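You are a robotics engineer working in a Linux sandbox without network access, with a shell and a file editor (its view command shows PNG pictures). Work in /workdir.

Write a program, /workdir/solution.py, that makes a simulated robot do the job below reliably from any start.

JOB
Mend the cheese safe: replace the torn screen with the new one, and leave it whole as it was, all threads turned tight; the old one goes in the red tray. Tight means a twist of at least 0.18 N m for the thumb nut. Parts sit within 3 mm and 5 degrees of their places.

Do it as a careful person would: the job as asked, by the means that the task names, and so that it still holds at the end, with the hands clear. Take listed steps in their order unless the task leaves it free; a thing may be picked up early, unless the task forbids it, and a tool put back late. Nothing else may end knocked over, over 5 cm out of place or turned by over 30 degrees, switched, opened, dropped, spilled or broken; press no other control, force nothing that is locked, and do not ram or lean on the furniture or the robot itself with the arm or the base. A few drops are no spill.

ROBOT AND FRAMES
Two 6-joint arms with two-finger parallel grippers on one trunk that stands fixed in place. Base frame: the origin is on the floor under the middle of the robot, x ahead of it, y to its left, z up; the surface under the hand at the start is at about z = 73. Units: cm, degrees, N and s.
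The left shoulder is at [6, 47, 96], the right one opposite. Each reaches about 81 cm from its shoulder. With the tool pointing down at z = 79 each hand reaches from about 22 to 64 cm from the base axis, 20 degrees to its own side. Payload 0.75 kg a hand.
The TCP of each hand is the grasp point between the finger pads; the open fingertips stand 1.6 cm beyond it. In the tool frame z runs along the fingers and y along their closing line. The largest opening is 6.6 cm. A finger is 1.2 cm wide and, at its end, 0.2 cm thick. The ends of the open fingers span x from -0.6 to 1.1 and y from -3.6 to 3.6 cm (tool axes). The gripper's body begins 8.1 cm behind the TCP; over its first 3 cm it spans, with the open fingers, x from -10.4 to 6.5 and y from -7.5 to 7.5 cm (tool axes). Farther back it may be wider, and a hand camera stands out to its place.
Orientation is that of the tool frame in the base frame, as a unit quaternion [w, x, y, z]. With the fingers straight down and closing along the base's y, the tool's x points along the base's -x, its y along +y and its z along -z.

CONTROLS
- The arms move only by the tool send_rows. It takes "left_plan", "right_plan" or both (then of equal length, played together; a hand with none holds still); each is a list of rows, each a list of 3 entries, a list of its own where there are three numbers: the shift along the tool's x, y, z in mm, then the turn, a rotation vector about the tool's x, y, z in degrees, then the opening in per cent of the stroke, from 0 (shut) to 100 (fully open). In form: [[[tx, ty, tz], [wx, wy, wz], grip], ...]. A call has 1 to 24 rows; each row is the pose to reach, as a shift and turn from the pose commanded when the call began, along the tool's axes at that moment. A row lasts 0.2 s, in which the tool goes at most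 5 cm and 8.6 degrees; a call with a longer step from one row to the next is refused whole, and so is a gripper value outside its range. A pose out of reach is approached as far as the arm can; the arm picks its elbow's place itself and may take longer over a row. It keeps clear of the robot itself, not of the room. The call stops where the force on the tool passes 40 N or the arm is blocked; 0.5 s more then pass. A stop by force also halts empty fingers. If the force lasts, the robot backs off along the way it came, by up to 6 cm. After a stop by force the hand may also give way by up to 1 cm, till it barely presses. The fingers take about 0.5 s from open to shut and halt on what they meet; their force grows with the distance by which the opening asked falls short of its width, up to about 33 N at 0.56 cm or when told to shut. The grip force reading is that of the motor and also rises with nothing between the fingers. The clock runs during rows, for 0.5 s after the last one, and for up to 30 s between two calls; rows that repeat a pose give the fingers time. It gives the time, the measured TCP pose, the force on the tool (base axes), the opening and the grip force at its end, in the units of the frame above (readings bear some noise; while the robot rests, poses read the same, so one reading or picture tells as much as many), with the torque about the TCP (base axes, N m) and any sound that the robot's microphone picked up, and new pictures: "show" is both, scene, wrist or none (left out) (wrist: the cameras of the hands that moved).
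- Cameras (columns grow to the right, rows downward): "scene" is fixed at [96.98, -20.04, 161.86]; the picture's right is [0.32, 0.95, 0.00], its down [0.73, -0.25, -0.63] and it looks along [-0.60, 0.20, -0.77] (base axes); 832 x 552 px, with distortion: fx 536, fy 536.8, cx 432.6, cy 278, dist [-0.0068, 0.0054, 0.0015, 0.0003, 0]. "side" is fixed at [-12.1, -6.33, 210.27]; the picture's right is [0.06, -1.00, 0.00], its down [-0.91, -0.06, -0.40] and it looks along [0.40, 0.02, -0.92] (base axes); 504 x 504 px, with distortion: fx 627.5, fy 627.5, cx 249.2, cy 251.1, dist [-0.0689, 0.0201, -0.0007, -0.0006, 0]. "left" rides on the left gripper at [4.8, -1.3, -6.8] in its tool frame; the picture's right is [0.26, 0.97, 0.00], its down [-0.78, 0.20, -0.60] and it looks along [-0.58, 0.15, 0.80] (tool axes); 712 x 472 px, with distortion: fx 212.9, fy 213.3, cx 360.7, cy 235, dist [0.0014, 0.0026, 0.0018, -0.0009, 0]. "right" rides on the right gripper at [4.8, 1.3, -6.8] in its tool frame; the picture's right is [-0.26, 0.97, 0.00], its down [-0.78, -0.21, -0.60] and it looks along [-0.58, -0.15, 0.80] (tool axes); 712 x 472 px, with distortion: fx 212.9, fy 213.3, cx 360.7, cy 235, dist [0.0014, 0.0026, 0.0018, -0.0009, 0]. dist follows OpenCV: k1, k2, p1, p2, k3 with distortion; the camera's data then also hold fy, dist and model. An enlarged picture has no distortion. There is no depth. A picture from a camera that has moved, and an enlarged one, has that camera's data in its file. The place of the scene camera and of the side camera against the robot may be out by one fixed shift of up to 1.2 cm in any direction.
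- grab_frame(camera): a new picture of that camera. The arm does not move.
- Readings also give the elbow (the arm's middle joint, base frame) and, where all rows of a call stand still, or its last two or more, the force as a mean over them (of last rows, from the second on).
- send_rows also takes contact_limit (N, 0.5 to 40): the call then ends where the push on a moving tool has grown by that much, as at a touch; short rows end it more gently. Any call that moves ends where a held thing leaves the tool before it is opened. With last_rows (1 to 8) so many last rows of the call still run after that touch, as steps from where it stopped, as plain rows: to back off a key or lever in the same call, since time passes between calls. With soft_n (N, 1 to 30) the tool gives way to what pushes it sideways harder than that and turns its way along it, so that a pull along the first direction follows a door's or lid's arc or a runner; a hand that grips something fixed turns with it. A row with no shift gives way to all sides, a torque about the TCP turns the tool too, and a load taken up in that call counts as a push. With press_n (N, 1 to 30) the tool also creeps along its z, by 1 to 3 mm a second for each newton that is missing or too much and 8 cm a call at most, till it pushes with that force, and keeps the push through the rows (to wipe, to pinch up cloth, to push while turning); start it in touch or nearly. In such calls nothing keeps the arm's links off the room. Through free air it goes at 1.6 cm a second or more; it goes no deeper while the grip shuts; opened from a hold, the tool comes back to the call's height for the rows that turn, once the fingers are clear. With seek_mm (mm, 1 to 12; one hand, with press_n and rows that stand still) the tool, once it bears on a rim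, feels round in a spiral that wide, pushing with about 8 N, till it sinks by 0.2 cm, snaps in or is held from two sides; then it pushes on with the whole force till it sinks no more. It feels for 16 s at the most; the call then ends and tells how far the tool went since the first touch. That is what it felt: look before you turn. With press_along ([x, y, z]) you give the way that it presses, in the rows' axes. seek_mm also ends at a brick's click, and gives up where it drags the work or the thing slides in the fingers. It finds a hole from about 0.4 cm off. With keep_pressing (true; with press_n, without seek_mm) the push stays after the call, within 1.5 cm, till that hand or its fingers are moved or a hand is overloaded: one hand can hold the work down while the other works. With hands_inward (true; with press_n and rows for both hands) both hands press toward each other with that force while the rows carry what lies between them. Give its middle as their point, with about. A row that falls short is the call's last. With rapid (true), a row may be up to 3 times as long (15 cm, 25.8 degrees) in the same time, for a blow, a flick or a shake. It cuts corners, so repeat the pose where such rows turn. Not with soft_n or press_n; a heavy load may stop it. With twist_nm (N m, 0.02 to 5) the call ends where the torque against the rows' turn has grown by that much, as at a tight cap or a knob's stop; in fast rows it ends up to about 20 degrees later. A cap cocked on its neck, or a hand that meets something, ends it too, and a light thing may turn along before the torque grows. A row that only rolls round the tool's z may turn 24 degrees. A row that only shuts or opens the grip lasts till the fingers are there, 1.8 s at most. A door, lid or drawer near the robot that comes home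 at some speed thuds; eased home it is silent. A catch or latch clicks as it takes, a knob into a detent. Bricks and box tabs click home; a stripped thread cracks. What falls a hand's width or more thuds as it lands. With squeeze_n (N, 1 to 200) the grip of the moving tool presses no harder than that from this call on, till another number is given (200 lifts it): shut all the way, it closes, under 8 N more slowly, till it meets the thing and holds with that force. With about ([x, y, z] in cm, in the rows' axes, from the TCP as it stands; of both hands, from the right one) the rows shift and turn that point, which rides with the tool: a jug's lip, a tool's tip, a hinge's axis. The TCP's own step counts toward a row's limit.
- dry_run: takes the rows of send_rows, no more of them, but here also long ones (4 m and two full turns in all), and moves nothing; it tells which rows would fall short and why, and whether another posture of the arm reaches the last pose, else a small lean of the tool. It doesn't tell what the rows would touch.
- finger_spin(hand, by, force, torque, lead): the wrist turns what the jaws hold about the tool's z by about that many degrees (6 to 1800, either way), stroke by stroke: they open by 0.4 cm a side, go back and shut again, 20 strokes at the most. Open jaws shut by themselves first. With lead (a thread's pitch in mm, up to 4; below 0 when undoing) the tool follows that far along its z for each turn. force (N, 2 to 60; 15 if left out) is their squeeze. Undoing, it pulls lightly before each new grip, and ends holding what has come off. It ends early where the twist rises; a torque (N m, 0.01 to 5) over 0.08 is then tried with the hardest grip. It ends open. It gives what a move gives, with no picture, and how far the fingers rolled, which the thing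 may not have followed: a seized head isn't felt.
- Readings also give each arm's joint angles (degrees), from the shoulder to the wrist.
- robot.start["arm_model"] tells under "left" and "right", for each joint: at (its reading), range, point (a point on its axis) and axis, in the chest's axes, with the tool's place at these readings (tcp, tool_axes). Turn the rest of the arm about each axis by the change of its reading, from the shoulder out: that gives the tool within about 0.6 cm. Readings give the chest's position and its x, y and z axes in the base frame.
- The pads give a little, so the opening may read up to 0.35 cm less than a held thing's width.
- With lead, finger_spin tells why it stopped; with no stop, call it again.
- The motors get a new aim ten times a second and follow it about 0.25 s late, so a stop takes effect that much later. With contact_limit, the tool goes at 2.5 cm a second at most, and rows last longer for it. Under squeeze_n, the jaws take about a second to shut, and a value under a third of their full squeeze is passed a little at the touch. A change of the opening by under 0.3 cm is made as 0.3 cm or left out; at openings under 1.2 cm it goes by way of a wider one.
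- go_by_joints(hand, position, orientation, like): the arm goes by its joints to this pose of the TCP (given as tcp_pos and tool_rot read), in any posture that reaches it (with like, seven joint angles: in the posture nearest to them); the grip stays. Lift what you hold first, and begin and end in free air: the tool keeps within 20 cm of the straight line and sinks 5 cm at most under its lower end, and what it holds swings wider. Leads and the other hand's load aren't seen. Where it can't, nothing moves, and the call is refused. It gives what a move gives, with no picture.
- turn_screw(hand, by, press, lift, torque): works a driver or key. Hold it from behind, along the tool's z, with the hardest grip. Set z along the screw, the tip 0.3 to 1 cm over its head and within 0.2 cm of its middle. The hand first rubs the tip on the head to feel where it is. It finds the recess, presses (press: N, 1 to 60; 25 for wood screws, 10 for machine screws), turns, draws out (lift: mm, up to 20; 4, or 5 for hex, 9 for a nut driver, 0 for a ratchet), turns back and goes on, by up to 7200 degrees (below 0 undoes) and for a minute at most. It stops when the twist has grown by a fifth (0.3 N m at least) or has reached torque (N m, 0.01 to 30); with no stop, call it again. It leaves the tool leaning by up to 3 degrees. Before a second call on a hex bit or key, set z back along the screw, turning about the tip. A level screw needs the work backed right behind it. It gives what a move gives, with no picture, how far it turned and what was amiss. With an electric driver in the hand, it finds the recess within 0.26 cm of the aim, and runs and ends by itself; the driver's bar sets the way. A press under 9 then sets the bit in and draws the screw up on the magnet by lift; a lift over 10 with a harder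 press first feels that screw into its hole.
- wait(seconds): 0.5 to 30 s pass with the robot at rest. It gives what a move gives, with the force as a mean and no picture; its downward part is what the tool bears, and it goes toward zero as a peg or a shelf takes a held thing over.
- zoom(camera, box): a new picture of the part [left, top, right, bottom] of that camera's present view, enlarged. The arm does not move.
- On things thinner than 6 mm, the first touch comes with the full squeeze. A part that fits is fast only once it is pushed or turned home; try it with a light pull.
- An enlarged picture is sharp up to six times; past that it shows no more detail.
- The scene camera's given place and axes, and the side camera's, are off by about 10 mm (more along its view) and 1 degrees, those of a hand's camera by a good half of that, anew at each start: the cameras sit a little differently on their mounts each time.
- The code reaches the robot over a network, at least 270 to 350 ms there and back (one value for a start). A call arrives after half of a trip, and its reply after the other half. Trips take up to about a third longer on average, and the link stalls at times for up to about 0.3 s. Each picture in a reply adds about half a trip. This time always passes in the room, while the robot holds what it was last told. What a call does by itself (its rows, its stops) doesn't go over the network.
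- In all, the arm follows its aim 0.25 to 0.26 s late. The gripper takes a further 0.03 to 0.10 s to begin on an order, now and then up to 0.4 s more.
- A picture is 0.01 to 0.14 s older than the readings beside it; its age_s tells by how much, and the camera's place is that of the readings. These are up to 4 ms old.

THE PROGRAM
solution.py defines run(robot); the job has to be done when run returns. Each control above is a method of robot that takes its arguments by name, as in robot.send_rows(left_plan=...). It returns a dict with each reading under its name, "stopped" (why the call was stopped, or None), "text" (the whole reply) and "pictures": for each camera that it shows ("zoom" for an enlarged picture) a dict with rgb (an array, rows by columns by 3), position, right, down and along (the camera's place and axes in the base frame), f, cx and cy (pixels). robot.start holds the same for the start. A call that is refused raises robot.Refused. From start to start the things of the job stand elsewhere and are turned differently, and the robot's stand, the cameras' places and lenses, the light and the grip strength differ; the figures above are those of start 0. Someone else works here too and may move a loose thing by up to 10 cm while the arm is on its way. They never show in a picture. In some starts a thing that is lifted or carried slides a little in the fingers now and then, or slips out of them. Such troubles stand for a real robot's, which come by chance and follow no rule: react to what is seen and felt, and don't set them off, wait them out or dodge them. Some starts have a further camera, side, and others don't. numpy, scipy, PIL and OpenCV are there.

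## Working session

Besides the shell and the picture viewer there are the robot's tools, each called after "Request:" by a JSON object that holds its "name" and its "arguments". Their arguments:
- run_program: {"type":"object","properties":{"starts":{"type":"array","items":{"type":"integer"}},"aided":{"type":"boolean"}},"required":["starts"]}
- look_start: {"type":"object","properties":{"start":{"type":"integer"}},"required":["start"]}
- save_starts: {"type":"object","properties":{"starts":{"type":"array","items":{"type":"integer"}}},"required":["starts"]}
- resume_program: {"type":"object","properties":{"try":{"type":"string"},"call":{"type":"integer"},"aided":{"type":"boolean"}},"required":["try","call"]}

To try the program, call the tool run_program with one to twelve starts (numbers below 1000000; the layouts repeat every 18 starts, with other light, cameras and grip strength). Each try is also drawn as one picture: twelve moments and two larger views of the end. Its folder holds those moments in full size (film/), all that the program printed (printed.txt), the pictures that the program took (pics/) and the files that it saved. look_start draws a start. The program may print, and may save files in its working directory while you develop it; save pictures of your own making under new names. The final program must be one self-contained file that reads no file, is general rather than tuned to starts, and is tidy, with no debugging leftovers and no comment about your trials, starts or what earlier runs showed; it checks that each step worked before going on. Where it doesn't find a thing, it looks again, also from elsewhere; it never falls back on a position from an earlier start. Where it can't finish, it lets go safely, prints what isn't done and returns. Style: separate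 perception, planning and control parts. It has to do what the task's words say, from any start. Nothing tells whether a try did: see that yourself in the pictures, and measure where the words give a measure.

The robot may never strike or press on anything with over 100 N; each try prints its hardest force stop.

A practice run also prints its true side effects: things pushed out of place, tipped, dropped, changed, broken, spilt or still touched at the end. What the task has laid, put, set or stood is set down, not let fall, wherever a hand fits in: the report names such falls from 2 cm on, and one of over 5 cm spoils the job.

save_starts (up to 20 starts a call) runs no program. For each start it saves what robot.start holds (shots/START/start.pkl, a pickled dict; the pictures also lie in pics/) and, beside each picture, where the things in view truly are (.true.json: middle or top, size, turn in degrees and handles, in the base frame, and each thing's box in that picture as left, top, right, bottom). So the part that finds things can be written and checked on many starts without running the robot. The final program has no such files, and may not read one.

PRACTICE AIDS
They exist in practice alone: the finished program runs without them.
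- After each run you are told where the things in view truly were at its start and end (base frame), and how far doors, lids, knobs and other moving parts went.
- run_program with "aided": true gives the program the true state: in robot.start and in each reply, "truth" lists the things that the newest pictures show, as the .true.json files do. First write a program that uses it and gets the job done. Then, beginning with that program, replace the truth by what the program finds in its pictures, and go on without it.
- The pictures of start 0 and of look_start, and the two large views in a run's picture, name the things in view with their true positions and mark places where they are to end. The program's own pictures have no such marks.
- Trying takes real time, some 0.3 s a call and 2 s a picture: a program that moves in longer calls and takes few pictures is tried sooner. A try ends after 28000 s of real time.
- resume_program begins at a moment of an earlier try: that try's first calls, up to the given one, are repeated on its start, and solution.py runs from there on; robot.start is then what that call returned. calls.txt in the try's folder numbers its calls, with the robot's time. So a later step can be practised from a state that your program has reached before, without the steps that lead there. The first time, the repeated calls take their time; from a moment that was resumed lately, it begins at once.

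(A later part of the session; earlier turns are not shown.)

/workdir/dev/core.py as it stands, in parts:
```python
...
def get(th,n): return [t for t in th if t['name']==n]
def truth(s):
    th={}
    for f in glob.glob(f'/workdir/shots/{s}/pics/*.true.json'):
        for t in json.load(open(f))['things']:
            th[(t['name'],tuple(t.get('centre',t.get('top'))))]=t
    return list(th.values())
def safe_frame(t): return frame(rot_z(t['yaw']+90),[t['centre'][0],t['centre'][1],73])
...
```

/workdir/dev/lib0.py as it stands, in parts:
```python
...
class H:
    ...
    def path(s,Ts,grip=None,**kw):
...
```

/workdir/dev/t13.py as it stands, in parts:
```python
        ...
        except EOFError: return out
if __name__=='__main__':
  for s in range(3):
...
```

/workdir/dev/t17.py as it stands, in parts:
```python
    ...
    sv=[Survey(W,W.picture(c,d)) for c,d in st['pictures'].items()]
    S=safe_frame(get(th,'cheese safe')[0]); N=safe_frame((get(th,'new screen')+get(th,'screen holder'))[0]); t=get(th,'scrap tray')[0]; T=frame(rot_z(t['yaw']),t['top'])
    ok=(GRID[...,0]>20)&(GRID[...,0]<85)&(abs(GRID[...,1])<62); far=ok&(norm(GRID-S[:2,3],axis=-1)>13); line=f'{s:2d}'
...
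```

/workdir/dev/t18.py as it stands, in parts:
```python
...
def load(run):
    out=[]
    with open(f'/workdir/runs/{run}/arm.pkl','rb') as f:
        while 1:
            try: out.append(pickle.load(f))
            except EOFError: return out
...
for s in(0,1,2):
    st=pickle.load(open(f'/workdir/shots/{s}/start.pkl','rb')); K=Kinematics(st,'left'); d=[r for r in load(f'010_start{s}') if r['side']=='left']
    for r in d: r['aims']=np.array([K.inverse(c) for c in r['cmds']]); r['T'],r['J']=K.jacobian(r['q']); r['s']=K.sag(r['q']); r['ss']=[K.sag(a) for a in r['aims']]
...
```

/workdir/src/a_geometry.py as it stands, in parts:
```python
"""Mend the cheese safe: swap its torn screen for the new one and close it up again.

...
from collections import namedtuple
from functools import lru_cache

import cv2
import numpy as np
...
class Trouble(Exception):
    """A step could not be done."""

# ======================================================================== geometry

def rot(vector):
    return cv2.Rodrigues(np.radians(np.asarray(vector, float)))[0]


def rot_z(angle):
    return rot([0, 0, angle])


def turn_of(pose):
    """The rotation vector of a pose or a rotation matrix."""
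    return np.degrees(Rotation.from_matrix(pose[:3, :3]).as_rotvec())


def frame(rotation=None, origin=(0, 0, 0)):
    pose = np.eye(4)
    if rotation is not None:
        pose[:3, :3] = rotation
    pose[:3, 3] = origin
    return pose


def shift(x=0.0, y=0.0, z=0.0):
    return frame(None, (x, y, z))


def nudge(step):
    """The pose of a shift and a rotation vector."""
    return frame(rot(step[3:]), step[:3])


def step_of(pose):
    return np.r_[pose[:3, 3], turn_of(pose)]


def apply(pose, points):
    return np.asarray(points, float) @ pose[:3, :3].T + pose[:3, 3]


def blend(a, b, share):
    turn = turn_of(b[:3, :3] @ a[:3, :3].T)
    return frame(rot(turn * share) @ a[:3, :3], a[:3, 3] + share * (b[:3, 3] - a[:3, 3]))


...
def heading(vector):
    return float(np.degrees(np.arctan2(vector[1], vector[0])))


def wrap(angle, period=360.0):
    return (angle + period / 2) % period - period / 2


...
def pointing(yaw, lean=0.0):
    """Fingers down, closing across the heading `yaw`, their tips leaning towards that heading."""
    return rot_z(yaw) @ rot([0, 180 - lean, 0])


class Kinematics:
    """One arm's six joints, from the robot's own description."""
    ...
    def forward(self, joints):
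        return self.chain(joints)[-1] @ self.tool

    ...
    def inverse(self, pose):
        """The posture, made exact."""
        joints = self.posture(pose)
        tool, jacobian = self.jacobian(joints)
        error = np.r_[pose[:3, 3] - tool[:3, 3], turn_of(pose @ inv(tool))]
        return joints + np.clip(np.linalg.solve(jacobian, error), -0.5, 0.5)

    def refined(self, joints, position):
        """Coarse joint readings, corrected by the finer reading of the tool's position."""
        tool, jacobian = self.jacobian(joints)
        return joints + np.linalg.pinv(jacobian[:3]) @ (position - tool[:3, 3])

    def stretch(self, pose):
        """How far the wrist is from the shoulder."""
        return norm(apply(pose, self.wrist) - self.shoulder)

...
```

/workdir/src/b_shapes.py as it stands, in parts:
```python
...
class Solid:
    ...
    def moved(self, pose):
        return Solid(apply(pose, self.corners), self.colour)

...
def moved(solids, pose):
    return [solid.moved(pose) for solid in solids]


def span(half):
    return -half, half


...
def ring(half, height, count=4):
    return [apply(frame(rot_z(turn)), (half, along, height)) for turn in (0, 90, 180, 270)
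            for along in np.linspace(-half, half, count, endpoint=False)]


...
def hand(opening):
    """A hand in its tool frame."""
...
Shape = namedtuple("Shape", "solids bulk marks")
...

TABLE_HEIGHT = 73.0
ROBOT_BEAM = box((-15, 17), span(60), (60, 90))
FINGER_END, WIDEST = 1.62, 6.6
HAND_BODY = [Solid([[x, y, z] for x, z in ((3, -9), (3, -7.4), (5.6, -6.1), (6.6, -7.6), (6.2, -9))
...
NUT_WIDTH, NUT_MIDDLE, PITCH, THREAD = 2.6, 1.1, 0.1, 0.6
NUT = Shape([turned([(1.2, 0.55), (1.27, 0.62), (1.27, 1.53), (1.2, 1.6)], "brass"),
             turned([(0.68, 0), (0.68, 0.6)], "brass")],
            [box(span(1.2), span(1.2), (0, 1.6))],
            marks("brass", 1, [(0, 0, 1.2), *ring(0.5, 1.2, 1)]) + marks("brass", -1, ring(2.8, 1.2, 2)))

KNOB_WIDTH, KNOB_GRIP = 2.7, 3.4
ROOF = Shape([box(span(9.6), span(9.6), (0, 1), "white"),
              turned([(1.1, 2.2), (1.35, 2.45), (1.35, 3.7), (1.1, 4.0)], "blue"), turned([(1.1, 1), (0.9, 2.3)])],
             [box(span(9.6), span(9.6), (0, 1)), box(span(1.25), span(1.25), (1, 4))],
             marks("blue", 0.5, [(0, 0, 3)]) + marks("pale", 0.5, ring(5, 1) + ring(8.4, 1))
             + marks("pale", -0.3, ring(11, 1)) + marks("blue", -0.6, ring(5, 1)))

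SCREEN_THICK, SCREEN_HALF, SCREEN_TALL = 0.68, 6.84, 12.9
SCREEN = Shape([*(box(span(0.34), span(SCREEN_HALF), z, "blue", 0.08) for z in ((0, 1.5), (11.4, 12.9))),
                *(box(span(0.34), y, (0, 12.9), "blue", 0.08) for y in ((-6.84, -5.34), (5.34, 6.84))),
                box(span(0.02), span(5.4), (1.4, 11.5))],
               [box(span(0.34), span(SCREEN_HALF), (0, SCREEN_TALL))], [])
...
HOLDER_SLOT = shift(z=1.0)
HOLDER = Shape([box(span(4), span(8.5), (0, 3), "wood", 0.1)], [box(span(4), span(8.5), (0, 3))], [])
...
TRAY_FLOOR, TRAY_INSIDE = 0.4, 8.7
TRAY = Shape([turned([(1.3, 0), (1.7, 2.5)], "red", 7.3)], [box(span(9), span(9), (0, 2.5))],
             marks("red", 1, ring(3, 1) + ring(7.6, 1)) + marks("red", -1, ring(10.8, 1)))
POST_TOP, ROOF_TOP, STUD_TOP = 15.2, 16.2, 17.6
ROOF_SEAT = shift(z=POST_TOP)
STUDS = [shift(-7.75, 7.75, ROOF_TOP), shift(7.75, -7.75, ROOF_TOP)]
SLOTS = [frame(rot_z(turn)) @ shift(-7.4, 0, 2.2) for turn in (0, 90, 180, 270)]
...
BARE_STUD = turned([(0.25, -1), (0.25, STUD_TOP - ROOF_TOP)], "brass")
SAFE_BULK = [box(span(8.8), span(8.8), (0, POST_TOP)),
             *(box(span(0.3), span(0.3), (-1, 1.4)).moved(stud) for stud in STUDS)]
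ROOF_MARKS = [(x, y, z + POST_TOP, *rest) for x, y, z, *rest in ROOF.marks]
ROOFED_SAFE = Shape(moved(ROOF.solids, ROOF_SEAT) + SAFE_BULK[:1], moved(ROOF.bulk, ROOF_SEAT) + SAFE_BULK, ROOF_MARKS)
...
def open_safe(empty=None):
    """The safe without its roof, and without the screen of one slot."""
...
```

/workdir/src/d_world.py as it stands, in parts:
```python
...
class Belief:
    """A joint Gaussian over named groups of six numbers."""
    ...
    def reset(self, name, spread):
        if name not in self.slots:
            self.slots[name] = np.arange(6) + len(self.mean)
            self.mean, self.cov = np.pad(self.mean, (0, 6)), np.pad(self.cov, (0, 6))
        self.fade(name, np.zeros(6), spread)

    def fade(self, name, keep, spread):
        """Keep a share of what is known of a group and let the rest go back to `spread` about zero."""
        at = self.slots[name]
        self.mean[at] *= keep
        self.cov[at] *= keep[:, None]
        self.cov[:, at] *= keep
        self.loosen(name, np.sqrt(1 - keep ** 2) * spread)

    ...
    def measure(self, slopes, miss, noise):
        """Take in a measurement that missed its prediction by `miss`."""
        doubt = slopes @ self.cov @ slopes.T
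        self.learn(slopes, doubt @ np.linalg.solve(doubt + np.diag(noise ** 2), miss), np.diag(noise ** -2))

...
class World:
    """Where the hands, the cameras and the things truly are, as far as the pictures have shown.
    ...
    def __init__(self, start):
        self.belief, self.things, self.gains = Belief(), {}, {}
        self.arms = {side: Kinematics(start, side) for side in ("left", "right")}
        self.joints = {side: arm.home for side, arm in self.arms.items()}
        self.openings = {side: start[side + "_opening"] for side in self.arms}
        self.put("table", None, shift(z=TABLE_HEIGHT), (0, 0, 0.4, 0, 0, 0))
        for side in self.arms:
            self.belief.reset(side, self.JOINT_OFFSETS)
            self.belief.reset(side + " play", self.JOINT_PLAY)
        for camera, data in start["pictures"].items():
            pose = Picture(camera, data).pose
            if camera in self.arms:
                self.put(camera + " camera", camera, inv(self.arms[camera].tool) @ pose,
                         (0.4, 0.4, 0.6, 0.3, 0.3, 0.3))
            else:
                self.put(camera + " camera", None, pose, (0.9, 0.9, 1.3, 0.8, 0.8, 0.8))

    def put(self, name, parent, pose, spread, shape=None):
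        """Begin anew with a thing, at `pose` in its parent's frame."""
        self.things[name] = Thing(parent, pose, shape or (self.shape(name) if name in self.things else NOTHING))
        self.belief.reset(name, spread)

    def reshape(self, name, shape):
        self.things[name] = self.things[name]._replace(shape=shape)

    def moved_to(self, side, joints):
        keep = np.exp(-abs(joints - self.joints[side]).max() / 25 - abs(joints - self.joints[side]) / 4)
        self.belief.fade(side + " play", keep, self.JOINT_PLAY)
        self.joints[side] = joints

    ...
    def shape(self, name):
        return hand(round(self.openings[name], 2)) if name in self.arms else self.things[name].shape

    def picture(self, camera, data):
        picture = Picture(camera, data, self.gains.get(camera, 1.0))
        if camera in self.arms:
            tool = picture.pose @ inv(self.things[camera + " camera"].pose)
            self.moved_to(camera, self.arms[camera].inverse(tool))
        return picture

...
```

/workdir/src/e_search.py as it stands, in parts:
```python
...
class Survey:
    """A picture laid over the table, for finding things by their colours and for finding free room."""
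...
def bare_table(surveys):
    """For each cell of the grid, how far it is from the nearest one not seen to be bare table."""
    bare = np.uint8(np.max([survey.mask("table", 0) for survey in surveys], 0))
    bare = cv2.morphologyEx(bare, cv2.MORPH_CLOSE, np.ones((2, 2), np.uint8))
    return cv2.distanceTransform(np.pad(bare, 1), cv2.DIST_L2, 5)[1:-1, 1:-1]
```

```bash
cd /workdir; head -c 1500 runs/009_start0/calls.txt; echo; grep -m3 "!!" runs/009_start0/log.txt; grep "!!" runs/00[89]*/log.txt | cut -c1-260 | awk -F'call [0-9]+' '{print $2}' | cut -c1-200 | sort | uniq -c | sort -rn | head; cat runs/009_start0/printed.txt | head -20; python3 - <<'E'
import sys; sys.path.insert(0,'dev')
from core import *
im=cv2.imread('runs/009_start0/zoom_in3.jpg')[...,::-1]; print(im.shape)
for f in ('shot_in3','shot_in0','shot_in1'):
    im=cv2.imread(f'runs/009_start0/{f}.jpg')[...,::-1].astype(float); r,g,b=np.moveaxis(im,-1,0)
    m=(r>1.35*g)&(g>1.05*b); 
    box={'shot_in3':(400,70,530,150),'shot_in0':(280,25,370,95),'shot_in1':(310,160,365,200)}[f]
    s=im[box[1]:box[3],box[0]:box[2]].reshape(-1,3); k=np.argsort(-(s[:,0]+5)/(s[:,2]+5)); print(f,[s[k[i]] for i in (0,10,30,60,100,200)])
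E
python3 - <<'E'
import pickle
st=pickle.load(open('/workdir/shots/0/start.pkl','rb')); print(st.keys())
E
```

```text
1 1.8 s send_rows
2 4.7 s send_rows
3 5.0 s grab_frame
4 7.9 s send_rows
5 8.2 s grab_frame
6 12.7 s send_rows
7 13.0 s grab_frame
8 17.6 s send_rows
9 17.9 s grab_frame
10 22.0 s send_rows
11 22.4 s grab_frame
12 25.3 s send_rows
13 25.7 s grab_frame
14 30.8 s send_rows
15 31.2 s grab_frame
16 34.7 s send_rows
17 37.0 s send_rows
18 37.4 s grab_frame
19 40.0 s send_rows
20 40.3 s grab_frame
21 45.0 s send_rows
22 45.4 s grab_frame
23 49.8 s send_rows
24 50.1 s grab_frame
25 54.5 s send_rows
26 54.9 s grab_frame
27 57.8 s send_rows
28 58.1 s grab_frame
29 63.2 s send_rows
30 63.5 s grab_frame
31 69.3 s send_rows
32 71.6 s send_rows
33 72.9 s send_rows
34 74.0 s send_rows
35 79.2 s send_rows
36 83.8 s send_rows
37 85.2 s send_rows
38 86.2 s send_rows
39 91.3 s send_rows
40 95.8 s send_rows
41 97.2 s send_rows
42 98.3 s send_rows
43 103.2 s send_rows
44 107.7 s send_rows
45 109.0 s send_rows
46 110.0 s send_rows
47 114.9 s send_rows
48 119.4 s send_rows
49 120.7 s send_rows
50 122.0 s send_rows
51 127.0 s send_rows
52 131.4 s send_rows
53 132.7 s send_rows
54 133.8 s send_rows
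55 138.6 s send_rows
56 143.0 s send_rows
57 144.3 s send_rows
58 145.5 s send_rows
59 150.4 s send_rows
60 155.2 s send_rows
61 156.6 s send_rows
62 157.7 s send_rows
63 162.6 s send_rows
64 167.1 s send_rows
65 168.4 s send_rows
66 169.4 s send_rows
67 174.4 s send_rows
68 178.9 s send_rows
69 180.2 s send_rows
70 181.3 s send_rows
71 186.2 s send_rows
72 190.8 s send_rows
73 192.1 s send_rows
74 193.2 
  !! call 110 send_rows {'stopped': "stopped in row 3 (left hand): the force on the tool changed by as much as was asked; the commanded pose now lies on the row's line, as far along as the tool got", 'stopped in row 3 (left hand)': "the force on the tool changed by as much as was asked; the commanded pose now lies on the row's line, as far along as the tool got"}
  !! call 221 send_rows {'stopped': "stopped in row 6 (left hand): the force on the tool changed by as much as was asked; the commanded pose now lies on the row's line, as far along as the tool got", 'stopped in row 6 (left hand)': "the force on the tool changed by as much as was asked; the commanded pose now lies on the row's line, as far along as the tool got"}
      1  send_rows {'stopped': "stopped in row 6 (left hand): the force on the tool changed by as much as was asked; the commanded pose now lies on the row's line, as far along as the tool got", 'stopped in r
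      1  send_rows {'stopped': "stopped in row 3 (left hand): the force on the tool changed by as much as was asked; the commanded pose now lies on the row's line, as far along as the tool got", 'stopped in r
      1  send_rows {'heard': 'thud'}
(475, 712, 3)
shot_in3 [array([103.,  56.,  30.]), array([109.,  59.,  34.]), array([108.,  60.,  37.]), array([105.,  63.,  39.]), array([99., 63., 41.]), array([88., 59., 41.])]
shot_in0 [array([96., 76., 67.]), array([96., 79., 71.]), array([90., 76., 75.]), array([140., 131., 126.]), array([125., 121., 118.]), array([114., 112., 113.])]
shot_in1 [array([100.,  59.,  39.]), array([89., 57., 42.]), array([104.,  78.,  63.]), array([89., 71., 61.]), array([97., 80., 73.]), array([98., 87., 83.])]
dict_keys(['stopped', 'text', 'time_s', 'left_tcp_pos', 'left_tool_rot', 'left_force', 'left_wrist_torque', 'left_opening', 'left_grip_force', 'left_joint angles', 'left_elbow', 'right_tcp_pos', 'right_tool_rot', 'right_force', 'right_wrist_torque', 'right_opening', 'right_grip_force', 'right_joint angles', 'right_elbow', 'chest position', 'chest axes', 'pictures', 'arm_model'])
```

```bash
cd /workdir; cat > src/f_plan.py <<'E'
# ======================================================================== planning

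class Bulk:
    """Placed solids, merged for quick distance tests."""

    def __init__(self, placed):
        pairs = [(pose, solid) for pose, solids in placed for solid in solids]
        self.points = np.vstack([apply(pose, solid.wire) for pose, solid in pairs]).astype(np.float32)
        most = max(len(solid.planes) for _, solid in pairs)
        self.planes = np.stack([np.resize(solid.planes, (most, 4)) @ inv(pose) for pose, solid in pairs], 1)

    def distance(self, pose, points):
        """A lower bound on the distance to points that are given in a frame at `pose`."""
        planes = (self.planes @ pose).astype(np.float32)
        return float((planes[..., :3] @ points.T + planes[..., 3:]).max(0).min())

    def gap(self, pose, other):
        """How far this bulk, put at `pose`, stays from another."""
        return min(other.distance(pose, self.points), self.distance(inv(pose), other.points))


def upright_grip(height, deep, yaw, lean):
    """A hand's pose on an upright round part: the pads at `height`, the fingertips `deep` below that."""
    aside = lean / 140
    reach = (deep - (0.78 - aside) * np.sin(np.radians(lean))) / np.cos(np.radians(lean))
    return frame(pointing(yaw, lean), (0, 0, height)) @ shift(-aside, 0, reach - FINGER_END)


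def nut_grip(yaw, lean, raised=0.0):
    return upright_grip(NUT_MIDDLE, 0.7 + np.clip(raised, 0, 0.3), yaw, lean)


def knob_grip(yaw, lean):
    return upright_grip(KNOB_MIDDLE, 1.1, yaw, lean)


def bar_grip(along, lean, roll):
    """A hand's pose on a screen's top bar."""
    return frame(pointing(90, lean) @ rot_z(roll), (0, along, SCREEN_TALL - 0.75)) @ shift(z=1.25 - FINGER_END)


def side_grip(way, roll):
    """A hand's pose on the middle of one of a screen's side bars."""
    return frame(rot([90 * way, 0, 0]), (0, 0, SCREEN_TALL / 2)) @ shift(z=SCREEN_HALF - SCREEN_TALL) @ bar_grip(0, 0, roll)


def raised(pose, *heights):
    return [shift(z=height) @ pose for height in heights]


def longest_run(flags):
    """The first and the last index of the longest run of true values."""
    edges = np.flatnonzero(np.diff(np.r_[0, flags, 0].astype(int))).reshape(-1, 2)
    return max(((first, end - 1) for first, end in edges), key=np.ptp, default=(0, 0))


Strokes = namedtuple("Strokes", "side lean yaws helper")


class Planner:
    """Chooses grips, places and routes that the arms can reach without meeting anything."""
    REACH = 59.3

    def __init__(self, world):
        self.world = world
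        self.bare = None

    def bearing(self, side, point):
        return heading(point - self.world.arms[side].shoulder)

    def by_distance(self, point):
        """The arms, the nearer one first."""
        return sorted(self.world.arms, key=lambda side: norm(point - self.world.arms[side].shoulder))

    def posture(self, side, pose):
        """The joint angles for a pose, or None where the arm cannot take it well."""
        arm = self.world.arms[side]
        if not 22 < arm.stretch(pose) < self.REACH:
            return None
        joints = arm.posture(pose)
        within = (joints > arm.limits[:, 0] + 8) & (joints < arm.limits[:, 1] - 8)
        return joints if within.all() and joints[4] > 18 and abs(joints[3]) < 100 else None

    def reaches(self, side, poses):
        """Whether an arm can go through the poses without turning its wrist round."""
        postures = []
        for pose in poses:
            postures.append(self.posture(side, pose))
            if postures[-1] is None or abs(postures[-1] - postures[0]).max() > 120:
                return False
        return True

    def body(self, side):
        """A hand with what it holds, in its tool frame."""
        world = self.world
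        return Bulk([(world.within(side, name), world.shape(name).bulk) for name in [side, *world.held(side)]])

    def room(self, side, without=()):
        """All that a hand must keep clear of."""
        world = self.world
        names = {*world.things, *world.arms} - {side, *world.held(side), *without}
        return Bulk([(np.eye(4), [ROBOT_BEAM])] + [(world.pose(name), world.shape(name).bulk) for name in names])

    def fits(self, side, poses, body, room, margin):
        return self.reaches(side, poses) and all(body.gap(pose, room) > margin for pose in poses)

    # -------------------------------------------------------------------- routes and views

    def overhead(self, side, pose, height):
        """A pose raised to some height, and drawn in towards the shoulder as far as that takes."""
        inward = rot_z(self.bearing(side, pose[:3, 3])) @ (-1, 0, 0)
        pose = shift(z=max(height - pose[2, 3], 0)) @ pose
        for _ in range(20):
            if self.world.arms[side].stretch(pose) < self.REACH - 0.5:
                break
            pose = shift(*inward) @ pose
        return pose

    def joint_path(self, side, stops):
        arm = self.world.arms[side]
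        path = []
        for a, b in zip(stops, stops[1:]):
            first, last = arm.inverse(a), arm.inverse(b)
            count = int(max(abs(last - first).max() / 6, norm(b[:3, 3] - a[:3, 3]) / 3)) + 1
            path += [arm.forward(joints) for joints in np.linspace(first, last, count + 1)[1:]]
        return path

    def route(self, side, target, margin=3.0):
        """Poses from where a hand is to `target`: directly if that is clear, else over the top."""
        start, body, room = self.world.pose(side), self.body(side), self.room(side)
        ends = [(pose[:3, 3], body.gap(pose, room)) for pose in (start, target)]

        def shortfall(pose):
            wanted = min(margin, *(gap - 0.2 + 0.1 * norm(pose[:3, 3] - point) for point, gap in ends))
            return wanted - body.gap(pose, room)

        detours = [[]]
        for height in (97, 102, 107, 112, 117):
            up, over = self.overhead(side, start, height), self.overhead(side, target, height)
            detours += [[up], [over], [up, over]]
        tried = []
        for detour in detours:
            path = self.joint_path(side, [start, *detour, target])
            tried.append((max(map(shortfall, path)), path))
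            if tried[-1][0] <= 0:
                break
        worst, path = min(tried, key=lambda entry: entry[0])
        if worst > 0.6 * margin:
            raise Trouble(f"no clear way for the {side} arm")
        return path

    def rest(self, side):
        """A pose out of the other arm's way, from which the hand's camera overlooks the table."""
        shoulder = self.world.arms[side].shoulder
        way = -25 * np.sign(shoulder[1])
        return frame(pointing(way, 15), shoulder + rot_z(way) @ (24, 0, 14))

    def view(self, side, target, distance, bearings=None, leans=range(10, 61, 5), rolls=(0,)):
        """The first clear pose that points the hand at `target`, or None."""
        body, room = self.body(side), self.room(side)
        for bearing, lean, roll in product(bearings or [self.bearing(side, target)], leans, rolls):
            pose = frame(pointing(bearing, lean) @ rot_z(roll), target) @ shift(z=-distance)
            if self.fits(side, [pose], body, room, 2.5):
                return pose
        return None

    # -------------------------------------------------------------------- nuts and roof

    def strokes(self, nut):
        """Which hand turns a nut, how it leans, through which headings, and where the other holds the roof."""
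        place, body = shift(*self.world.pose(nut)[:3, 3]), Bulk([(np.eye(4), hand(4.0).bulk)])
        safe = Bulk([(self.world.pose("safe"), ROOFED_SAFE.bulk)])
        options = []
        for side, lean in product(self.world.arms, range(0, 43, 6)):
            room = self.room(side, (nut, "safe", *self.world.arms))
            yaws = self.bearing(side, place[:3, 3]) + np.arange(-150, 151, 4)
            poses = [place @ nut_grip(yaw, lean) for yaw in yaws]
            first, last = longest_run([self.reaches(side, raised(pose, 0, 1)) and body.gap(pose, safe) > 0.3
                                       and body.gap(pose, room) > 1.5 for pose in poses])
            options.append((yaws[last] - yaws[first] - 0.6 * lean, side, lean, yaws[first:last + 1]))
        _, side, lean, yaws = max(options, key=lambda option: option[0])
        best = Strokes(side, lean, yaws[:0], None)
        for helper in self.steadying(OTHER[side], place[:3, 3]):
            other = Bulk([(helper, hand(0.0).bulk)])
            first, last = longest_run([body.gap(place @ nut_grip(yaw, lean), other) > 2.5 for yaw in yaws])
            if last + 1 - first > len(best.yaws):
                best = Strokes(side, lean, yaws[first:last + 1], helper)
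            if len(best.yaws) >= 0.9 * len(yaws):
                break
        if len(best.yaws) < 6:
            raise Trouble(f"neither hand has room to turn {nut}")
        return best

    def steadying(self, side, away_from):
        """Poses in which shut fingers touch the roof, those far from a point first."""
        safe, body, room = self.world.pose("safe"), Bulk([(np.eye(4), hand(0.0).bulk)]), self.room(side, OTHER)
        shoulder = self.world.arms[side].shoulder
        points = sorted(apply(safe, ring(6.6, ROOF_TOP)), key=lambda at: norm(at - shoulder) - 2 * norm(at - away_from))
        for point, lean, swing in product(points[:9], (35, 50, 20), (0, -30, 30)):
            lowest = shift(-0.78, 0, -FINGER_END)
            pose = frame(pointing(self.bearing(side, point) + swing, lean), point) @ lowest
            if self.reaches(side, raised(pose, -1, 4)) and body.gap(shift(z=1.5) @ pose, room) > 1.35:
                yield pose

    def upright_hold(self, grip, name, lift, sides, goal=None):
        """An arm and its grip (yaw, lean) for lifting a round part and, if given, for bringing it to a goal."""
        place, body = self.world.pose(name), Bulk([(np.eye(4), hand(4.5).bulk)])
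        for lean, side, swing in product(range(0, 43, 6), sides, (0, -25, 25, -50, 50, -75, 75)):
            yaw = self.bearing(side, place[:3, 3]) + swing
            pose = shift(*place[:3, 3]) @ grip(yaw, lean)
            room = self.room(side, (name, "safe", "table", OTHER[side]))
            if self.fits(side, raised(pose, 0, lift), body, room, 1.5):
                if goal is None or goal(side, inv(place) @ pose) is not None:
                    return side, yaw, lean
        raise Trouble(f"neither hand can take {name}")

    def setting(self, side, grip, places, lift, without=()):
        """The first of some places at which a hand can put down what it holds by `grip`."""
        body, room = Bulk([(np.eye(4), hand(4.5).bulk)]), self.room(side, (*without, OTHER[side]))
        return next((place for place in places if self.fits(side, raised(place @ grip, 0, lift), body, room, 0.25)), None)

    def parking(self, side, name, grip, half):
        """A place on the bare table for a thing of some half width that is held by `grip`, or None."""
        offsets = GRID - self.world.arms[side].shoulder[:2]
        bearings = np.degrees(np.arctan2(offsets[..., 1], offsets[..., 0]))
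        bare, spots = np.pad(self.bare, 20), []
        for yaw in range(0, 360, 15):
            cells = np.round(apply(frame(rot_z(yaw)), ring(half, 0, 6) + ring(half / 2, 0))[:, :2] + 20).astype(int)
            free = np.min([bare[x:x + len(GRID), y:y + GRID.shape[1]] for x, y in cells], 0)
            swing = wrap(yaw + heading(-grip[:3, 0]) - bearings)
            score = np.minimum(free, 5) - abs(swing) / 50 - abs(norm(offsets, axis=-1) - 44) / 12
            spots += [(score[x, y], *GRID[x, y], yaw) for x, y in np.argwhere((free > 1.9) & (abs(swing) < 80))
                      if x % 2 == y % 2 == 0]
        body = Bulk([(np.eye(4), self.world.shape(name).bulk), (grip, hand(4.5).bulk)])
        room = self.room(side, (name, "table", OTHER[side]))
        for _, x, y, yaw in sorted(spots, reverse=True):
            place = self.world.pose("table") @ frame(rot_z(yaw), (x, y, 0))
            if self.reaches(side, raised(place @ grip, 0, 8)) and body.gap(place, room) > 3:
                return place
        return None

    # -------------------------------------------------------------------- screens

    def screen_hold(self, side, stands):
        """The plainest grip on a screen's top bar with which an arm can lift it out of each of some places.

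        `stands` lists, for each place, the poses that the screen may have there, its lift, and what is around it.
        Returns the grip and the pose for each place, or None.
        """
        body = Bulk([(np.eye(4), hand(2.5).bulk)])
        grips = sorted(product(np.arange(-4, 4.1, 1), range(-60, 61, 5), (0, 180)),
                       key=lambda grip: 4 * abs(grip[0]) + abs(grip[1]))
        found = []
        for along, lean, roll in grips:
            grip, cost = bar_grip(along, lean, roll), 4 * abs(along) + abs(lean)
            if found and cost > found[0][0]:
                break
            poses = [next((pose for pose in poses if self.reaches(side, raised(pose @ grip, lift, 0))
                           and body.gap(pose @ grip, around) > 0.5), None) for poses, lift, around in stands]
            if all(pose is not None for pose in poses):
                twist = max(abs(self.posture(side, pose @ grip)[5]) for pose in poses)
                found = sorted(found + [(cost + twist / 12, grip, poses)], key=lambda entry: entry[0])
        return found[0][1:] if found else None

    def slot_stand(self, side, slot, turns=(0,)):
        safe, others = self.world.pose("safe"), ("safe", "torn screen", "new screen", *OTHER)
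        around = Bulk([(safe, SAFE_FRAME + [part.moved(SLOTS[other]) for other in range(4) if other != slot
                                             for part in SCREEN.bulk])]
                      + [(self.world.pose(name), self.world.shape(name).bulk)
                         for name in self.world.things if name not in others])
        return [safe @ SLOTS[slot] @ frame(rot_z(turn)) for turn in turns], SCREEN_LIFT, around

    def handover(self, giver, grip):
        """A screen's pose between the hands, and the grip in which the other hand takes it there."""
        taker, body = OTHER[giver], Bulk([(np.eye(4), hand(4.0).bulk)])
        loaded, room = self.body(giver), self.room(giver, OTHER)
        for x, y, z, yaw, turn, way, roll in product((36, 42, 30), (0, -6, 6), (105, 109), (0, 180), (45, -45, 30, -30, 60, -60),
                                                     (-1, 1), (0, 180)):
            screen = frame(rot_z(yaw) @ rot([turn, 0, 0]), (x, y, z)) @ shift(z=-SCREEN_TALL / 2)
            giving, taking = screen @ grip, screen @ side_grip(way, roll)
            if (self.fits(giver, [giving, giving @ shift(z=-5)], loaded, room, 3)
                    and self.fits(taker, [taking, taking @ shift(z=-7)], body, room, 3)
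                    and abs(self.posture(taker, taking)[5]) < 100 and body.gap(taking, Bulk([(giving, hand(4.0).bulk)])) > 2):
                return screen, side_grip(way, roll)
        raise Trouble("the hands cannot pass the screen to each other")

    def laying(self, side, opening):
        """How a hand that holds a screen by its side lays it in the tray.

        Returns the pose that stands the screen's far edge on the tray's floor, and the poses in which the open
        hand lets the near edge down on its lower finger and draws that finger out.
        """
        tray, body = self.world.pose("tray"), Bulk([(np.eye(4), hand(opening).bulk)])
        room, length = self.room(side, ("tray", "table", OTHER[side])), 2 * SCREEN_HALF
        ways = sorted(range(0, 360, 90), key=lambda way: abs(wrap(way + heading(tray[:3, 0]) - self.bearing(side, tray[:3, 3]))))
        for way, slope, roll in product(ways, (55, 50, 60, 45, 65), (90, -90)):
            hinge = tray @ frame(rot_z(way)) @ shift(TRAY_INSIDE - 0.5, 0, TRAY_FLOOR)

            def leaning(angle, gap):
                edge = hinge @ frame(rot([0, angle, 0])) @ shift(-length) @ frame(rot([0, -angle, 0]))
                return edge @ frame(pointing(0, 90 - slope)) @ shift(-gap / 2, 0, 2 - FINGER_END) @ frame(rot_z(roll))

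            lowest = np.degrees(np.arcsin((0.4 + 2 * np.sin(np.radians(slope))) / length))
            path = [leaning(angle, opening) for angle in np.linspace(slope - 7, lowest, 14)]
            backward = hinge[:3, :3] @ (-0.25, 0, 0.04)
            path += [shift(*backward * step) @ path[-1] for step in range(1, 7)]
            path += [path[-1] @ shift(z=-depth) for depth in (0.5, 1.5, 3, 5, 7)]
            standing = leaning(slope, SCREEN_THICK)
            if self.fits(side, [shift(z=5) @ standing, standing, *path[::4]], body, room, 2):
                return standing, path
        raise Trouble(f"the {side} hand cannot reach into the tray")


E
cat > src/g_control.py <<'E'
# ======================================================================== control

class Stopped(Trouble):
    """The robot ended a move early."""


class Arm:
    """Takes one hand to true poses, making up for its joints' offsets, sag and friction.

    A joint comes to rest at its aim, plus its sag, less what it sticks. The sag, the sticking and the pose that
    the robot takes as commanded are only roughly known, and are learnt from every move through free air.
    """
    STICK = np.array([0.2, 0.7, 0.48, 0.11, 0.1, 0.26])
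    SAG_DOUBT = np.full(6, 0.22)

    def __init__(self, robot, world, side):
        self.robot, self.world, self.side, self.kinematics = robot, world, side, world.arms[side]
        self.habits, self.grip = Belief(), 100.0
        self.habits.reset("sag", self.SAG_DOUBT)
        self.habits.reset("stick", 0.2 * self.STICK)
        self.take_in(robot.start)
        self.guess_command()

    def take_in(self, reply):
        self.reply = reply
        joints = self.reading("joint angles")[Kinematics.JOINTS]
        self.world.moved_to(self.side, self.kinematics.refined(joints, self.reading("tcp_pos")))
        self.world.openings[self.side] = self.opening

    def reading(self, name):
        return np.array(self.reply[f"{self.side}_{name}"])

    @property
    def pose(self):
        return self.world.pose(self.side)

    @property
    def joints(self):
        return self.world.joints[self.side]

    @property
    def opening(self):
        return float(self.reading("opening"))

    @property
    def stick(self):
        return self.STICK + self.habits.of("stick")

    def guess_command(self):
        """Begin anew from the readings, where the robot has moved the commanded pose by itself."""
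        self.command, self.way = self.kinematics.forward(self.joints - self.kinematics.sag(self.joints)), np.zeros(6)
        self.pivot = shift(*self.command[:3, 3])
        self.habits.reset("command", (0.4, 0.4, 0.6, 0.6, 0.6, 0.6))

    def learn(self, travel):
        keep = np.full(6, np.exp(-abs(travel).max() / 12))
        self.habits.fade("sag", keep, self.SAG_DOUBT)
        self.habits.fade("stick", keep ** 0.25, 0.2 * self.STICK)
        tool, jacobian = self.kinematics.jacobian(self.joints)
        levers = np.eye(6)
        levers[:3, 3:] = np.radians(np.cross(np.eye(3), tool[:3, 3] - self.pivot[:3, 3])).T
        sag = self.kinematics.sag(self.joints) + self.habits.of("sag")
        miss = self.joints - (self.kinematics.inverse(self.command) + sag - self.way * self.stick)
        noise = np.where((abs(travel) > 0.03) & (abs(self.way) > 0.9), 0.18, 0.1 + 3 * self.STICK)
        self.habits.measure(np.hstack([np.eye(6), -np.diag(self.way), np.linalg.solve(jacobian, levers)]), miss, noise)
        self.command = self.pivot @ nudge(self.habits.of("command")) @ inv(self.pivot) @ self.command
        self.habits.mean[self.habits.slots["command"]] = 0

    def send(self, commands, grips=None, free=True, **options):
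        """Play commanded poses as rows. `free` tells that the hand touches nothing fixed."""
        grips, before = [self.grip] * len(commands) if grips is None else grips, self.joints
        for first in range(0, len(commands), 24):
            batch = list(zip(commands, grips))[first:first + 24]
            steps = [step_of(inv(self.command) @ command) for command, _ in batch]
            rows = [[(10 * step[:3]).tolist(), step[3:].tolist(), float(grip)] for step, (_, grip) in zip(steps, batch)]
            self.take_in(self.robot.send_rows(**{self.side + "_plan": rows}, **options))
            self.command, self.grip = batch[-1]
            if self.reply["stopped"]:
                self.guess_command()
                raise Stopped(f"the {self.side} arm {self.reply['stopped']}")
        if free and abs(self.joints - before).max() > 0.1:
            self.learn(self.joints - before)

    def joints_for(self, pose):
        """The readings that the joints give when the hand truly is at `pose`."""
        return self.kinematics.inverse(pose) - self.world.offsets(self.side)

    def rows_to(self, last, command, widest=8.4):
        step = step_of(inv(last) @ command)
        count = int(max(norm(step[:3]) / 4.8, norm(step[3:]) / widest)) + 1
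        return [blend(last, command, (row + 1) / count) for row in range(count)]

    def commands_for(self, poses, widest=8.4):
        """The commands that take the hand through true poses, each joint led by what it sticks."""
        commands, joints = [self.command], self.joints
        for pose in poses:
            ahead = self.joints_for(pose)
            self.way, joints = np.clip(self.way + 8 * (ahead - joints), -1, 1), ahead
            sag = self.kinematics.sag(ahead) + self.habits.of("sag") * np.exp(-abs(ahead - self.joints).max() / 12)
            commands += self.rows_to(commands[-1], self.kinematics.forward(ahead - sag + self.way * self.stick), widest)
        return commands[1:]

    def follow(self, poses, **options):
        """Go through poses, easing into the last one."""
        before = poses[-2] if len(poses) > 1 else self.pose
        if norm(step_of(inv(before) @ poses[-1]) / (1, 1, 1, 3, 3, 3)) > 0.8:
            poses = poses[:-1] + [blend(before, poses[-1], share) for share in (0.55, 0.88, 1)]
        self.send(self.commands_for(poses), **options)

    def go(self, pose, pace=2.0, **options):
        """A straight move, at `pace` cm a row at the most."""
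        start = self.pose
        step = step_of(inv(start) @ pose)
        count = int(max(norm(step[:3]) / pace, norm(step[3:]) / 6.8)) + 1
        self.follow([blend(start, pose, (row + 1) / count) for row in range(count)], **options)

    def rise(self, height, pace=2.0, **options):
        self.go(shift(z=height) @ self.pose, pace, **options)

    def settle(self, pose, across=0.07, upright=0.15, rounds=5):
        """Correct what friction has left of a move through free air."""
        for _ in range(rounds):
            error = pose[:3, 3] - self.pose[:3, 3]
            if norm(error[:2]) < across and abs(error[2]) < upright and norm(turn_of(pose @ inv(self.pose))) < 0.7:
                break
            short = self.joints_for(pose) - self.joints
            short *= abs(short) > 0.05
            way = np.where(short, np.sign(short), self.way)
            aim = self.kinematics.inverse(self.command) + 0.9 * short + 0.8 * (way - self.way) * self.stick
            self.way = way
            self.send(self.rows_to(self.command, self.kinematics.forward(aim)), free=False)

    def open_to(self, opening):
        grip = min(100.0, 100 * opening / WIDEST)
        if abs(grip - self.grip) > 1:
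            self.send([self.command], [grip], free=False)

    def shut(self, squeeze):
        self.send([self.command] * 2, [0.0] * 2, free=False, squeeze_n=squeeze)


E
python3 - <<'E'
import re
p='/workdir/src/a_geometry.py'; s=open(p).read()
s=s.replace("from functools import lru_cache\n","from functools import lru_cache\nfrom itertools import product\n")
s=s.replace('''# ======================================================================== geometry
''','''# ======================================================================== geometry

OTHER = {"left": "right", "right": "left"}

''')
open(p,'w').write(s)
p='/workdir/src/b_shapes.py'; s=open(p).read()
s=s.replace("KNOB_WIDTH, KNOB_GRIP = 2.7, 3.4","KNOB_WIDTH, KNOB_MIDDLE = 2.7, 3.1")
s=s.replace("SCREEN_THICK, SCREEN_HALF, SCREEN_TALL = 0.68, 6.84, 12.9","SCREEN_THICK, SCREEN_HALF, SCREEN_TALL, SCREEN_LIFT = 0.68, 6.84, 12.9, 14.0")
s=s.replace("TABLE_HEIGHT = 73.0\n","TABLE_HEIGHT = 73.0\nTABLE = Shape([], [box((0, 100), span(85), (-20, 0))], [])\n")
s=s.replace('''SAFE_BULK = [box(span(8.8), span(8.8), (0, POST_TOP)),
             *(box(span(0.3), span(0.3), (-1, 1.4)).moved(stud) for stud in STUDS)]
''','''STUD_BULK = [box(span(0.25), span(0.25), (-1, 1.4)).moved(stud) for stud in STUDS]
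SAFE_BULK = [box(span(8.8), span(8.8), (0, POST_TOP))] + STUD_BULK
SAFE_FRAME = [box((6.35, 8.5), (6.35, 8.5), (0, POST_TOP)).moved(frame(rot_z(turn)))
              for turn in (0, 90, 180, 270)] + STUD_BULK
''')
open(p,'w').write(s)
p='/workdir/src/d_world.py'; s=open(p).read()
s=s.replace('''    def fade(self, name''','''    def of(self, name):
        return self.mean[self.slots[name]]

    def fade(self, name''')
s=s.replace("(0, 0, 0.4, 0, 0, 0))","(0, 0, 0.4, 0, 0, 0), TABLE)")
s=s.replace('''    def reshape(self''','''    def attach(self, name, parent, spread):
        """Let a thing go along with another from now on."""
        self.put(name, parent, self.within(parent, name), spread)

    def held(self, side):
        return [name for name, thing in self.things.items() if thing.parent == side and thing.shape.bulk]

    def reshape(self''')
open(p,'w').write(s)
E
cat > dev/t19.py <<'E'
from core import *
import time
def world(s,rg=None):
    st=pickle.load(open(f'/workdir/shots/{s}/start.pkl','rb')); th=truth(s); W=World(st); P=Planner(W)
    P.bare=bare_table([Survey(W,W.picture(c,d)) for c,d in st['pictures'].items()])
    S=safe_frame(get(th,'cheese safe')[0]); N=safe_frame((get(th,'new screen')+get(th,'screen holder'))[0]); t=get(th,'scrap tray')[0]; T=frame(rot_z(t['yaw']),t['top'])
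    for X in(S,N,T): X[2,3]=0
    z=np.zeros(6); W.put('safe','table',S,z,ROOFED_SAFE); W.put('holder','table',N,z,HOLDER); W.put('new screen','holder',HOLDER_SLOT,z,SCREEN); W.put('tray','table',T,z,TRAY)
    for i in(0,1): W.put(f'nut {i}','safe',STUDS[i],z,NUT)
    for h in OTHER: W.joints[h]=W.arms[h].inverse(P.rest(h))
    return W,P
def gp(G):
    y=G[1,2]; lean=np.degrees(np.arcsin(y)); a=(G@shift(z=FINGER_END-1.25))[1,3]; return f'(al {a:.0f} lean {lean:.0f} x{G[1,0]:+.0f})'
if __name__=='__main__':
  for s in range(18):
    W,P=world(s); line=f'{s:2d}'; t0=time.time()
    for n in('nut 0','nut 1'):
        try: k=P.strokes(n); line+=f' | {k.side[0]} l{k.lean} {np.ptp(k.yaws):.0f} h{(inv(W.pose("safe"))@k.helper@[.78,0,1.62,1])[:2].round()} {np.degrees(np.arccos(-k.helper[2,2])):.0f}'
        except Trouble as e: line+=f' | {e}'
    line+=f' {time.time()-t0:.0f}s'; t0=time.time()
    for n in('nut 0','nut 1'): del W.things[n]
    W.put('roof','safe',ROOF_SEAT,np.zeros(6),ROOF); W.reshape('safe',open_safe(0))
    try:
        h,yaw,lean=P.upright_hold(knob_grip,'roof',4,P.by_distance(W.pose('roof')[:3,3]),lambda side,g:P.parking(side,'roof',g,9.6)); g=inv(W.pose('roof'))@shift(*W.pose('roof')[:3,3])@knob_grip(yaw,lean)
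        pl=P.parking(h,'roof',g,9.6); line+=f' | roof {h[0]} l{lean} {pl[:2,3]}'; W.put('roof',None,pl,np.zeros(6))
    except Trouble as e: line+=f' | {e}'
    line+=f' {time.time()-t0:.0f}s'; t0=time.time()
    r={h:P.screen_hold(h,[P.slot_stand(h,0)]) for h in OTHER}; line+=' | torn '+' '.join(gp(x[0]) if x else '-' for x in r.values())
    x=P.screen_hold('left',[([W.pose('new screen')],4,P.room('left',('new screen','right'))),P.slot_stand('left',0,(0,180))]); line+=' new '+(gp(x[0]) if x else '-')
    W.put('torn screen','left',inv(r['left'][0]),np.zeros(6),SCREEN)
    try:
        sc,g=P.handover('left',r['left'][0]); line+=f' ho{(sc@[0,0,6.45,1])[:3]}'; W.put('torn screen','right',inv(g),np.zeros(6)); a,b=P.laying('right',4); line+=f' lay {np.degrees(np.arcsin(-a[2,2])):.0f} q{P.posture("right",a)[3:].round()}'
    except Trouble as e: line+=f' | {e}'
    print(line,f'{time.time()-t0:.0f}s',flush=True)
E
cd dev; OMP_NUM_THREADS=1 timeout 570 python3 t19.py
```

```text
 0 | l l0 152 h[-7. -7.] 50 | l l36 48 h[-7. -7.] 50 1s | roof l l0 [48. 43.] 0s | torn (al 0 lean 0 x+1) (al -2 lean 40 x-1) new (al 1 lean -25 x+1) ho[ 36.   0. 105.] lay 55 q[-39.  27. -29.] 0s
 1 | l l0 152 h[-7. -7.] 50 | r l42 84 h[-3.  7.] 50 1s | roof l l6 [40. 57.] 0s | torn (al 0 lean 0 x+1) (al -1 lean 30 x-1) new (al 0 lean 0 x+1) ho[ 36.   0. 105.] lay 65 q[-4. 45. 99.] 0s
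 2 | l l0 148 h[-7. -7.] 50 | r l30 156 h[-3.  7.] 50 1s | roof r l12 [ 66. -41.] 0s | torn (al 1 lean -10 x+1) (al -2 lean 0 x-1) new (al 1 lean -10 x+1) ho[ 36.   0. 105.] lay 55 q[-55.  24.  -8.] 0s
 3 | l l0 300 h[ 3. -7.] 50 | r l12 164 h[-7.  3.] 35 1s | roof r l18 [ 50. -49.] 0s | torn (al 1 lean -5 x+1) (al 0 lean 15 x-1) new (al -1 lean 5 x-1) ho[ 36.   0. 105.] lay 65 q[-19.  50. 136.] 0s
 4 | l l0 176 h[ 3. -7.] 50 | r l42 128 h[-7.  3.] 50 1s | roof l l0 [42. 37.] 0s | torn (al 0 lean 0 x+1) (al 0 lean 25 x-1) new (al 1 lean -10 x+1) ho[ 36.   0. 105.] lay 55 q[-47.  35.  -8.] 0s
 5 | l l0 300 h[ 3. -7.] 50 | r l42 124 h[-7.  3.] 50 1s | roof l l6 [50. 45.] 0s | torn (al 0 lean 0 x+1) (al -1 lean 30 x-1) new (al 1 lean -35 x+1) ho[ 36.   0. 105.] lay 55 q[49. 36.  2.] 0s
 6 | l l0 140 h[ 3. -7.] 50 | r l42 116 h[-3.  7.] 50 1s | roof l l0 [42. 55.] 0s | torn (al 0 lean 0 x+1) (al 0 lean 20 x-1) new (al 0 lean 0 x+1) ho[ 36.   0. 105.] lay 60 q[-20.  35. 127.] 0s
 7 | l l0 128 h[-7. -7.] 50 | r l42 92 h[-3.  7.] 50 1s | roof l l6 [38. 53.] 0s | torn (al 0 lean -5 x+1) (al 0 lean 15 x-1) new (al 0 lean -5 x+1) ho[ 36.   0. 105.] lay 45 q[ -74.   40. -150.] 0s
 8 | l l0 300 h[ 3. -7.] 50 | r l0 300 h[-7.  3.] 50 1s | roof r l6 [ 62. -43.] 0s | torn (al 0 lean 0 x+1) (al -1 lean 5 x-1) new (al 0 lean 0 x+1) ho[ 36.   0. 105.] lay 55 q[ 64.  29. -15.] 0s
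 9 | l l0 132 h[-0. -7.] 50 | r l0 244 h[-7. -3.] 50 2s | roof r l0 [ 60. -43.] 0s | torn (al 1 lean -5 x+1) (al 0 lean 0 x-1) new (al 1 lean -5 x+1) ho[ 36.   0. 105.] lay 55 q[ 60.  37. -24.] 0s
10 | l l0 300 h[ 0. -7.] 50 | r l0 204 h[-7. -3.] 50 1s | roof l l0 [42. 55.] 0s | torn (al 0 lean 0 x+1) (al -1 lean 30 x-1) new (al 0 lean 0 x+1) ho[ 36.   0. 105.] lay 55 q[ 36.  77. -17.] 0s
11 | l l0 300 h[ 3. -7.] 50 | r l0 300 h[-0.  7.] 50 1s | roof l l0 [64. 49.] 0s | torn (al 0 lean 0 x+1) (al 0 lean 20 x-1) new (al 0 lean 0 x+1) ho[ 36.   0. 105.] lay 65 q[-29.  33. -30.] 0s
12 | l l0 128 h[ 3. -7.] 50 | l l0 300 h[-7.  3.] 50 1s | roof l l0 [48. 61.] 0s | torn (al 0 lean 0 x+1) (al 0 lean 40 x+1) new (al 0 lean 0 x+1) ho[ 36.   0. 105.] lay 55 q[14. 45. 66.] 0s
13 | l l0 136 h[-7. -7.] 50 | r l36 116 h[-3.  7.] 50 1s | roof l l6 [50. 51.] 0s | torn (al 1 lean 0 x+1) (al -2 lean 5 x-1) new (al 1 lean 0 x+1) ho[ 36.   0. 105.] lay 55 q[58. 29. -4.] 0s
14 | l l0 52 h[ 3. -7.] 50 | l l18 164 h[-7. -0.] 50 1s | roof l l0 [48. 61.] 0s | torn (al 0 lean 0 x+1) - new (al 0 lean 0 x+1) ho[ 36.   0. 105.] lay 55 q[17. 44. 60.] 0s
15 | l l0 300 h[ 3. -7.] 50 | r l0 212 h[-7.  3.] 50 1s | roof l l12 [68. 49.] 0s | torn (al 0 lean 0 x+1) (al -1 lean 15 x-1) new (al 0 lean 0 x+1) ho[ 36.   0. 105.] lay 65 q[-10.  41. 112.] 0s
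16 | l l0 124 h[ 3. -7.] 50 | l l36 80 h[-7.  3.] 50 1s | roof l l0 [36. 61.] 0s | torn (al 0 lean 0 x+1) - new (al 0 lean 0 x+1) ho[ 36.   0. 105.] lay 55 q[ -42.   59. -160.] 0s
17 | l l0 136 h[-7. -7.] 50 | r l36 124 h[-3.  7.] 50 1s | roof l l6 [46. 31.] 0s | torn (al 0 lean 0 x+1) (al 0 lean 10 x-1) new - ho[ 36.   0. 105.] lay 60 q[39. 26. 24.] 0s
```

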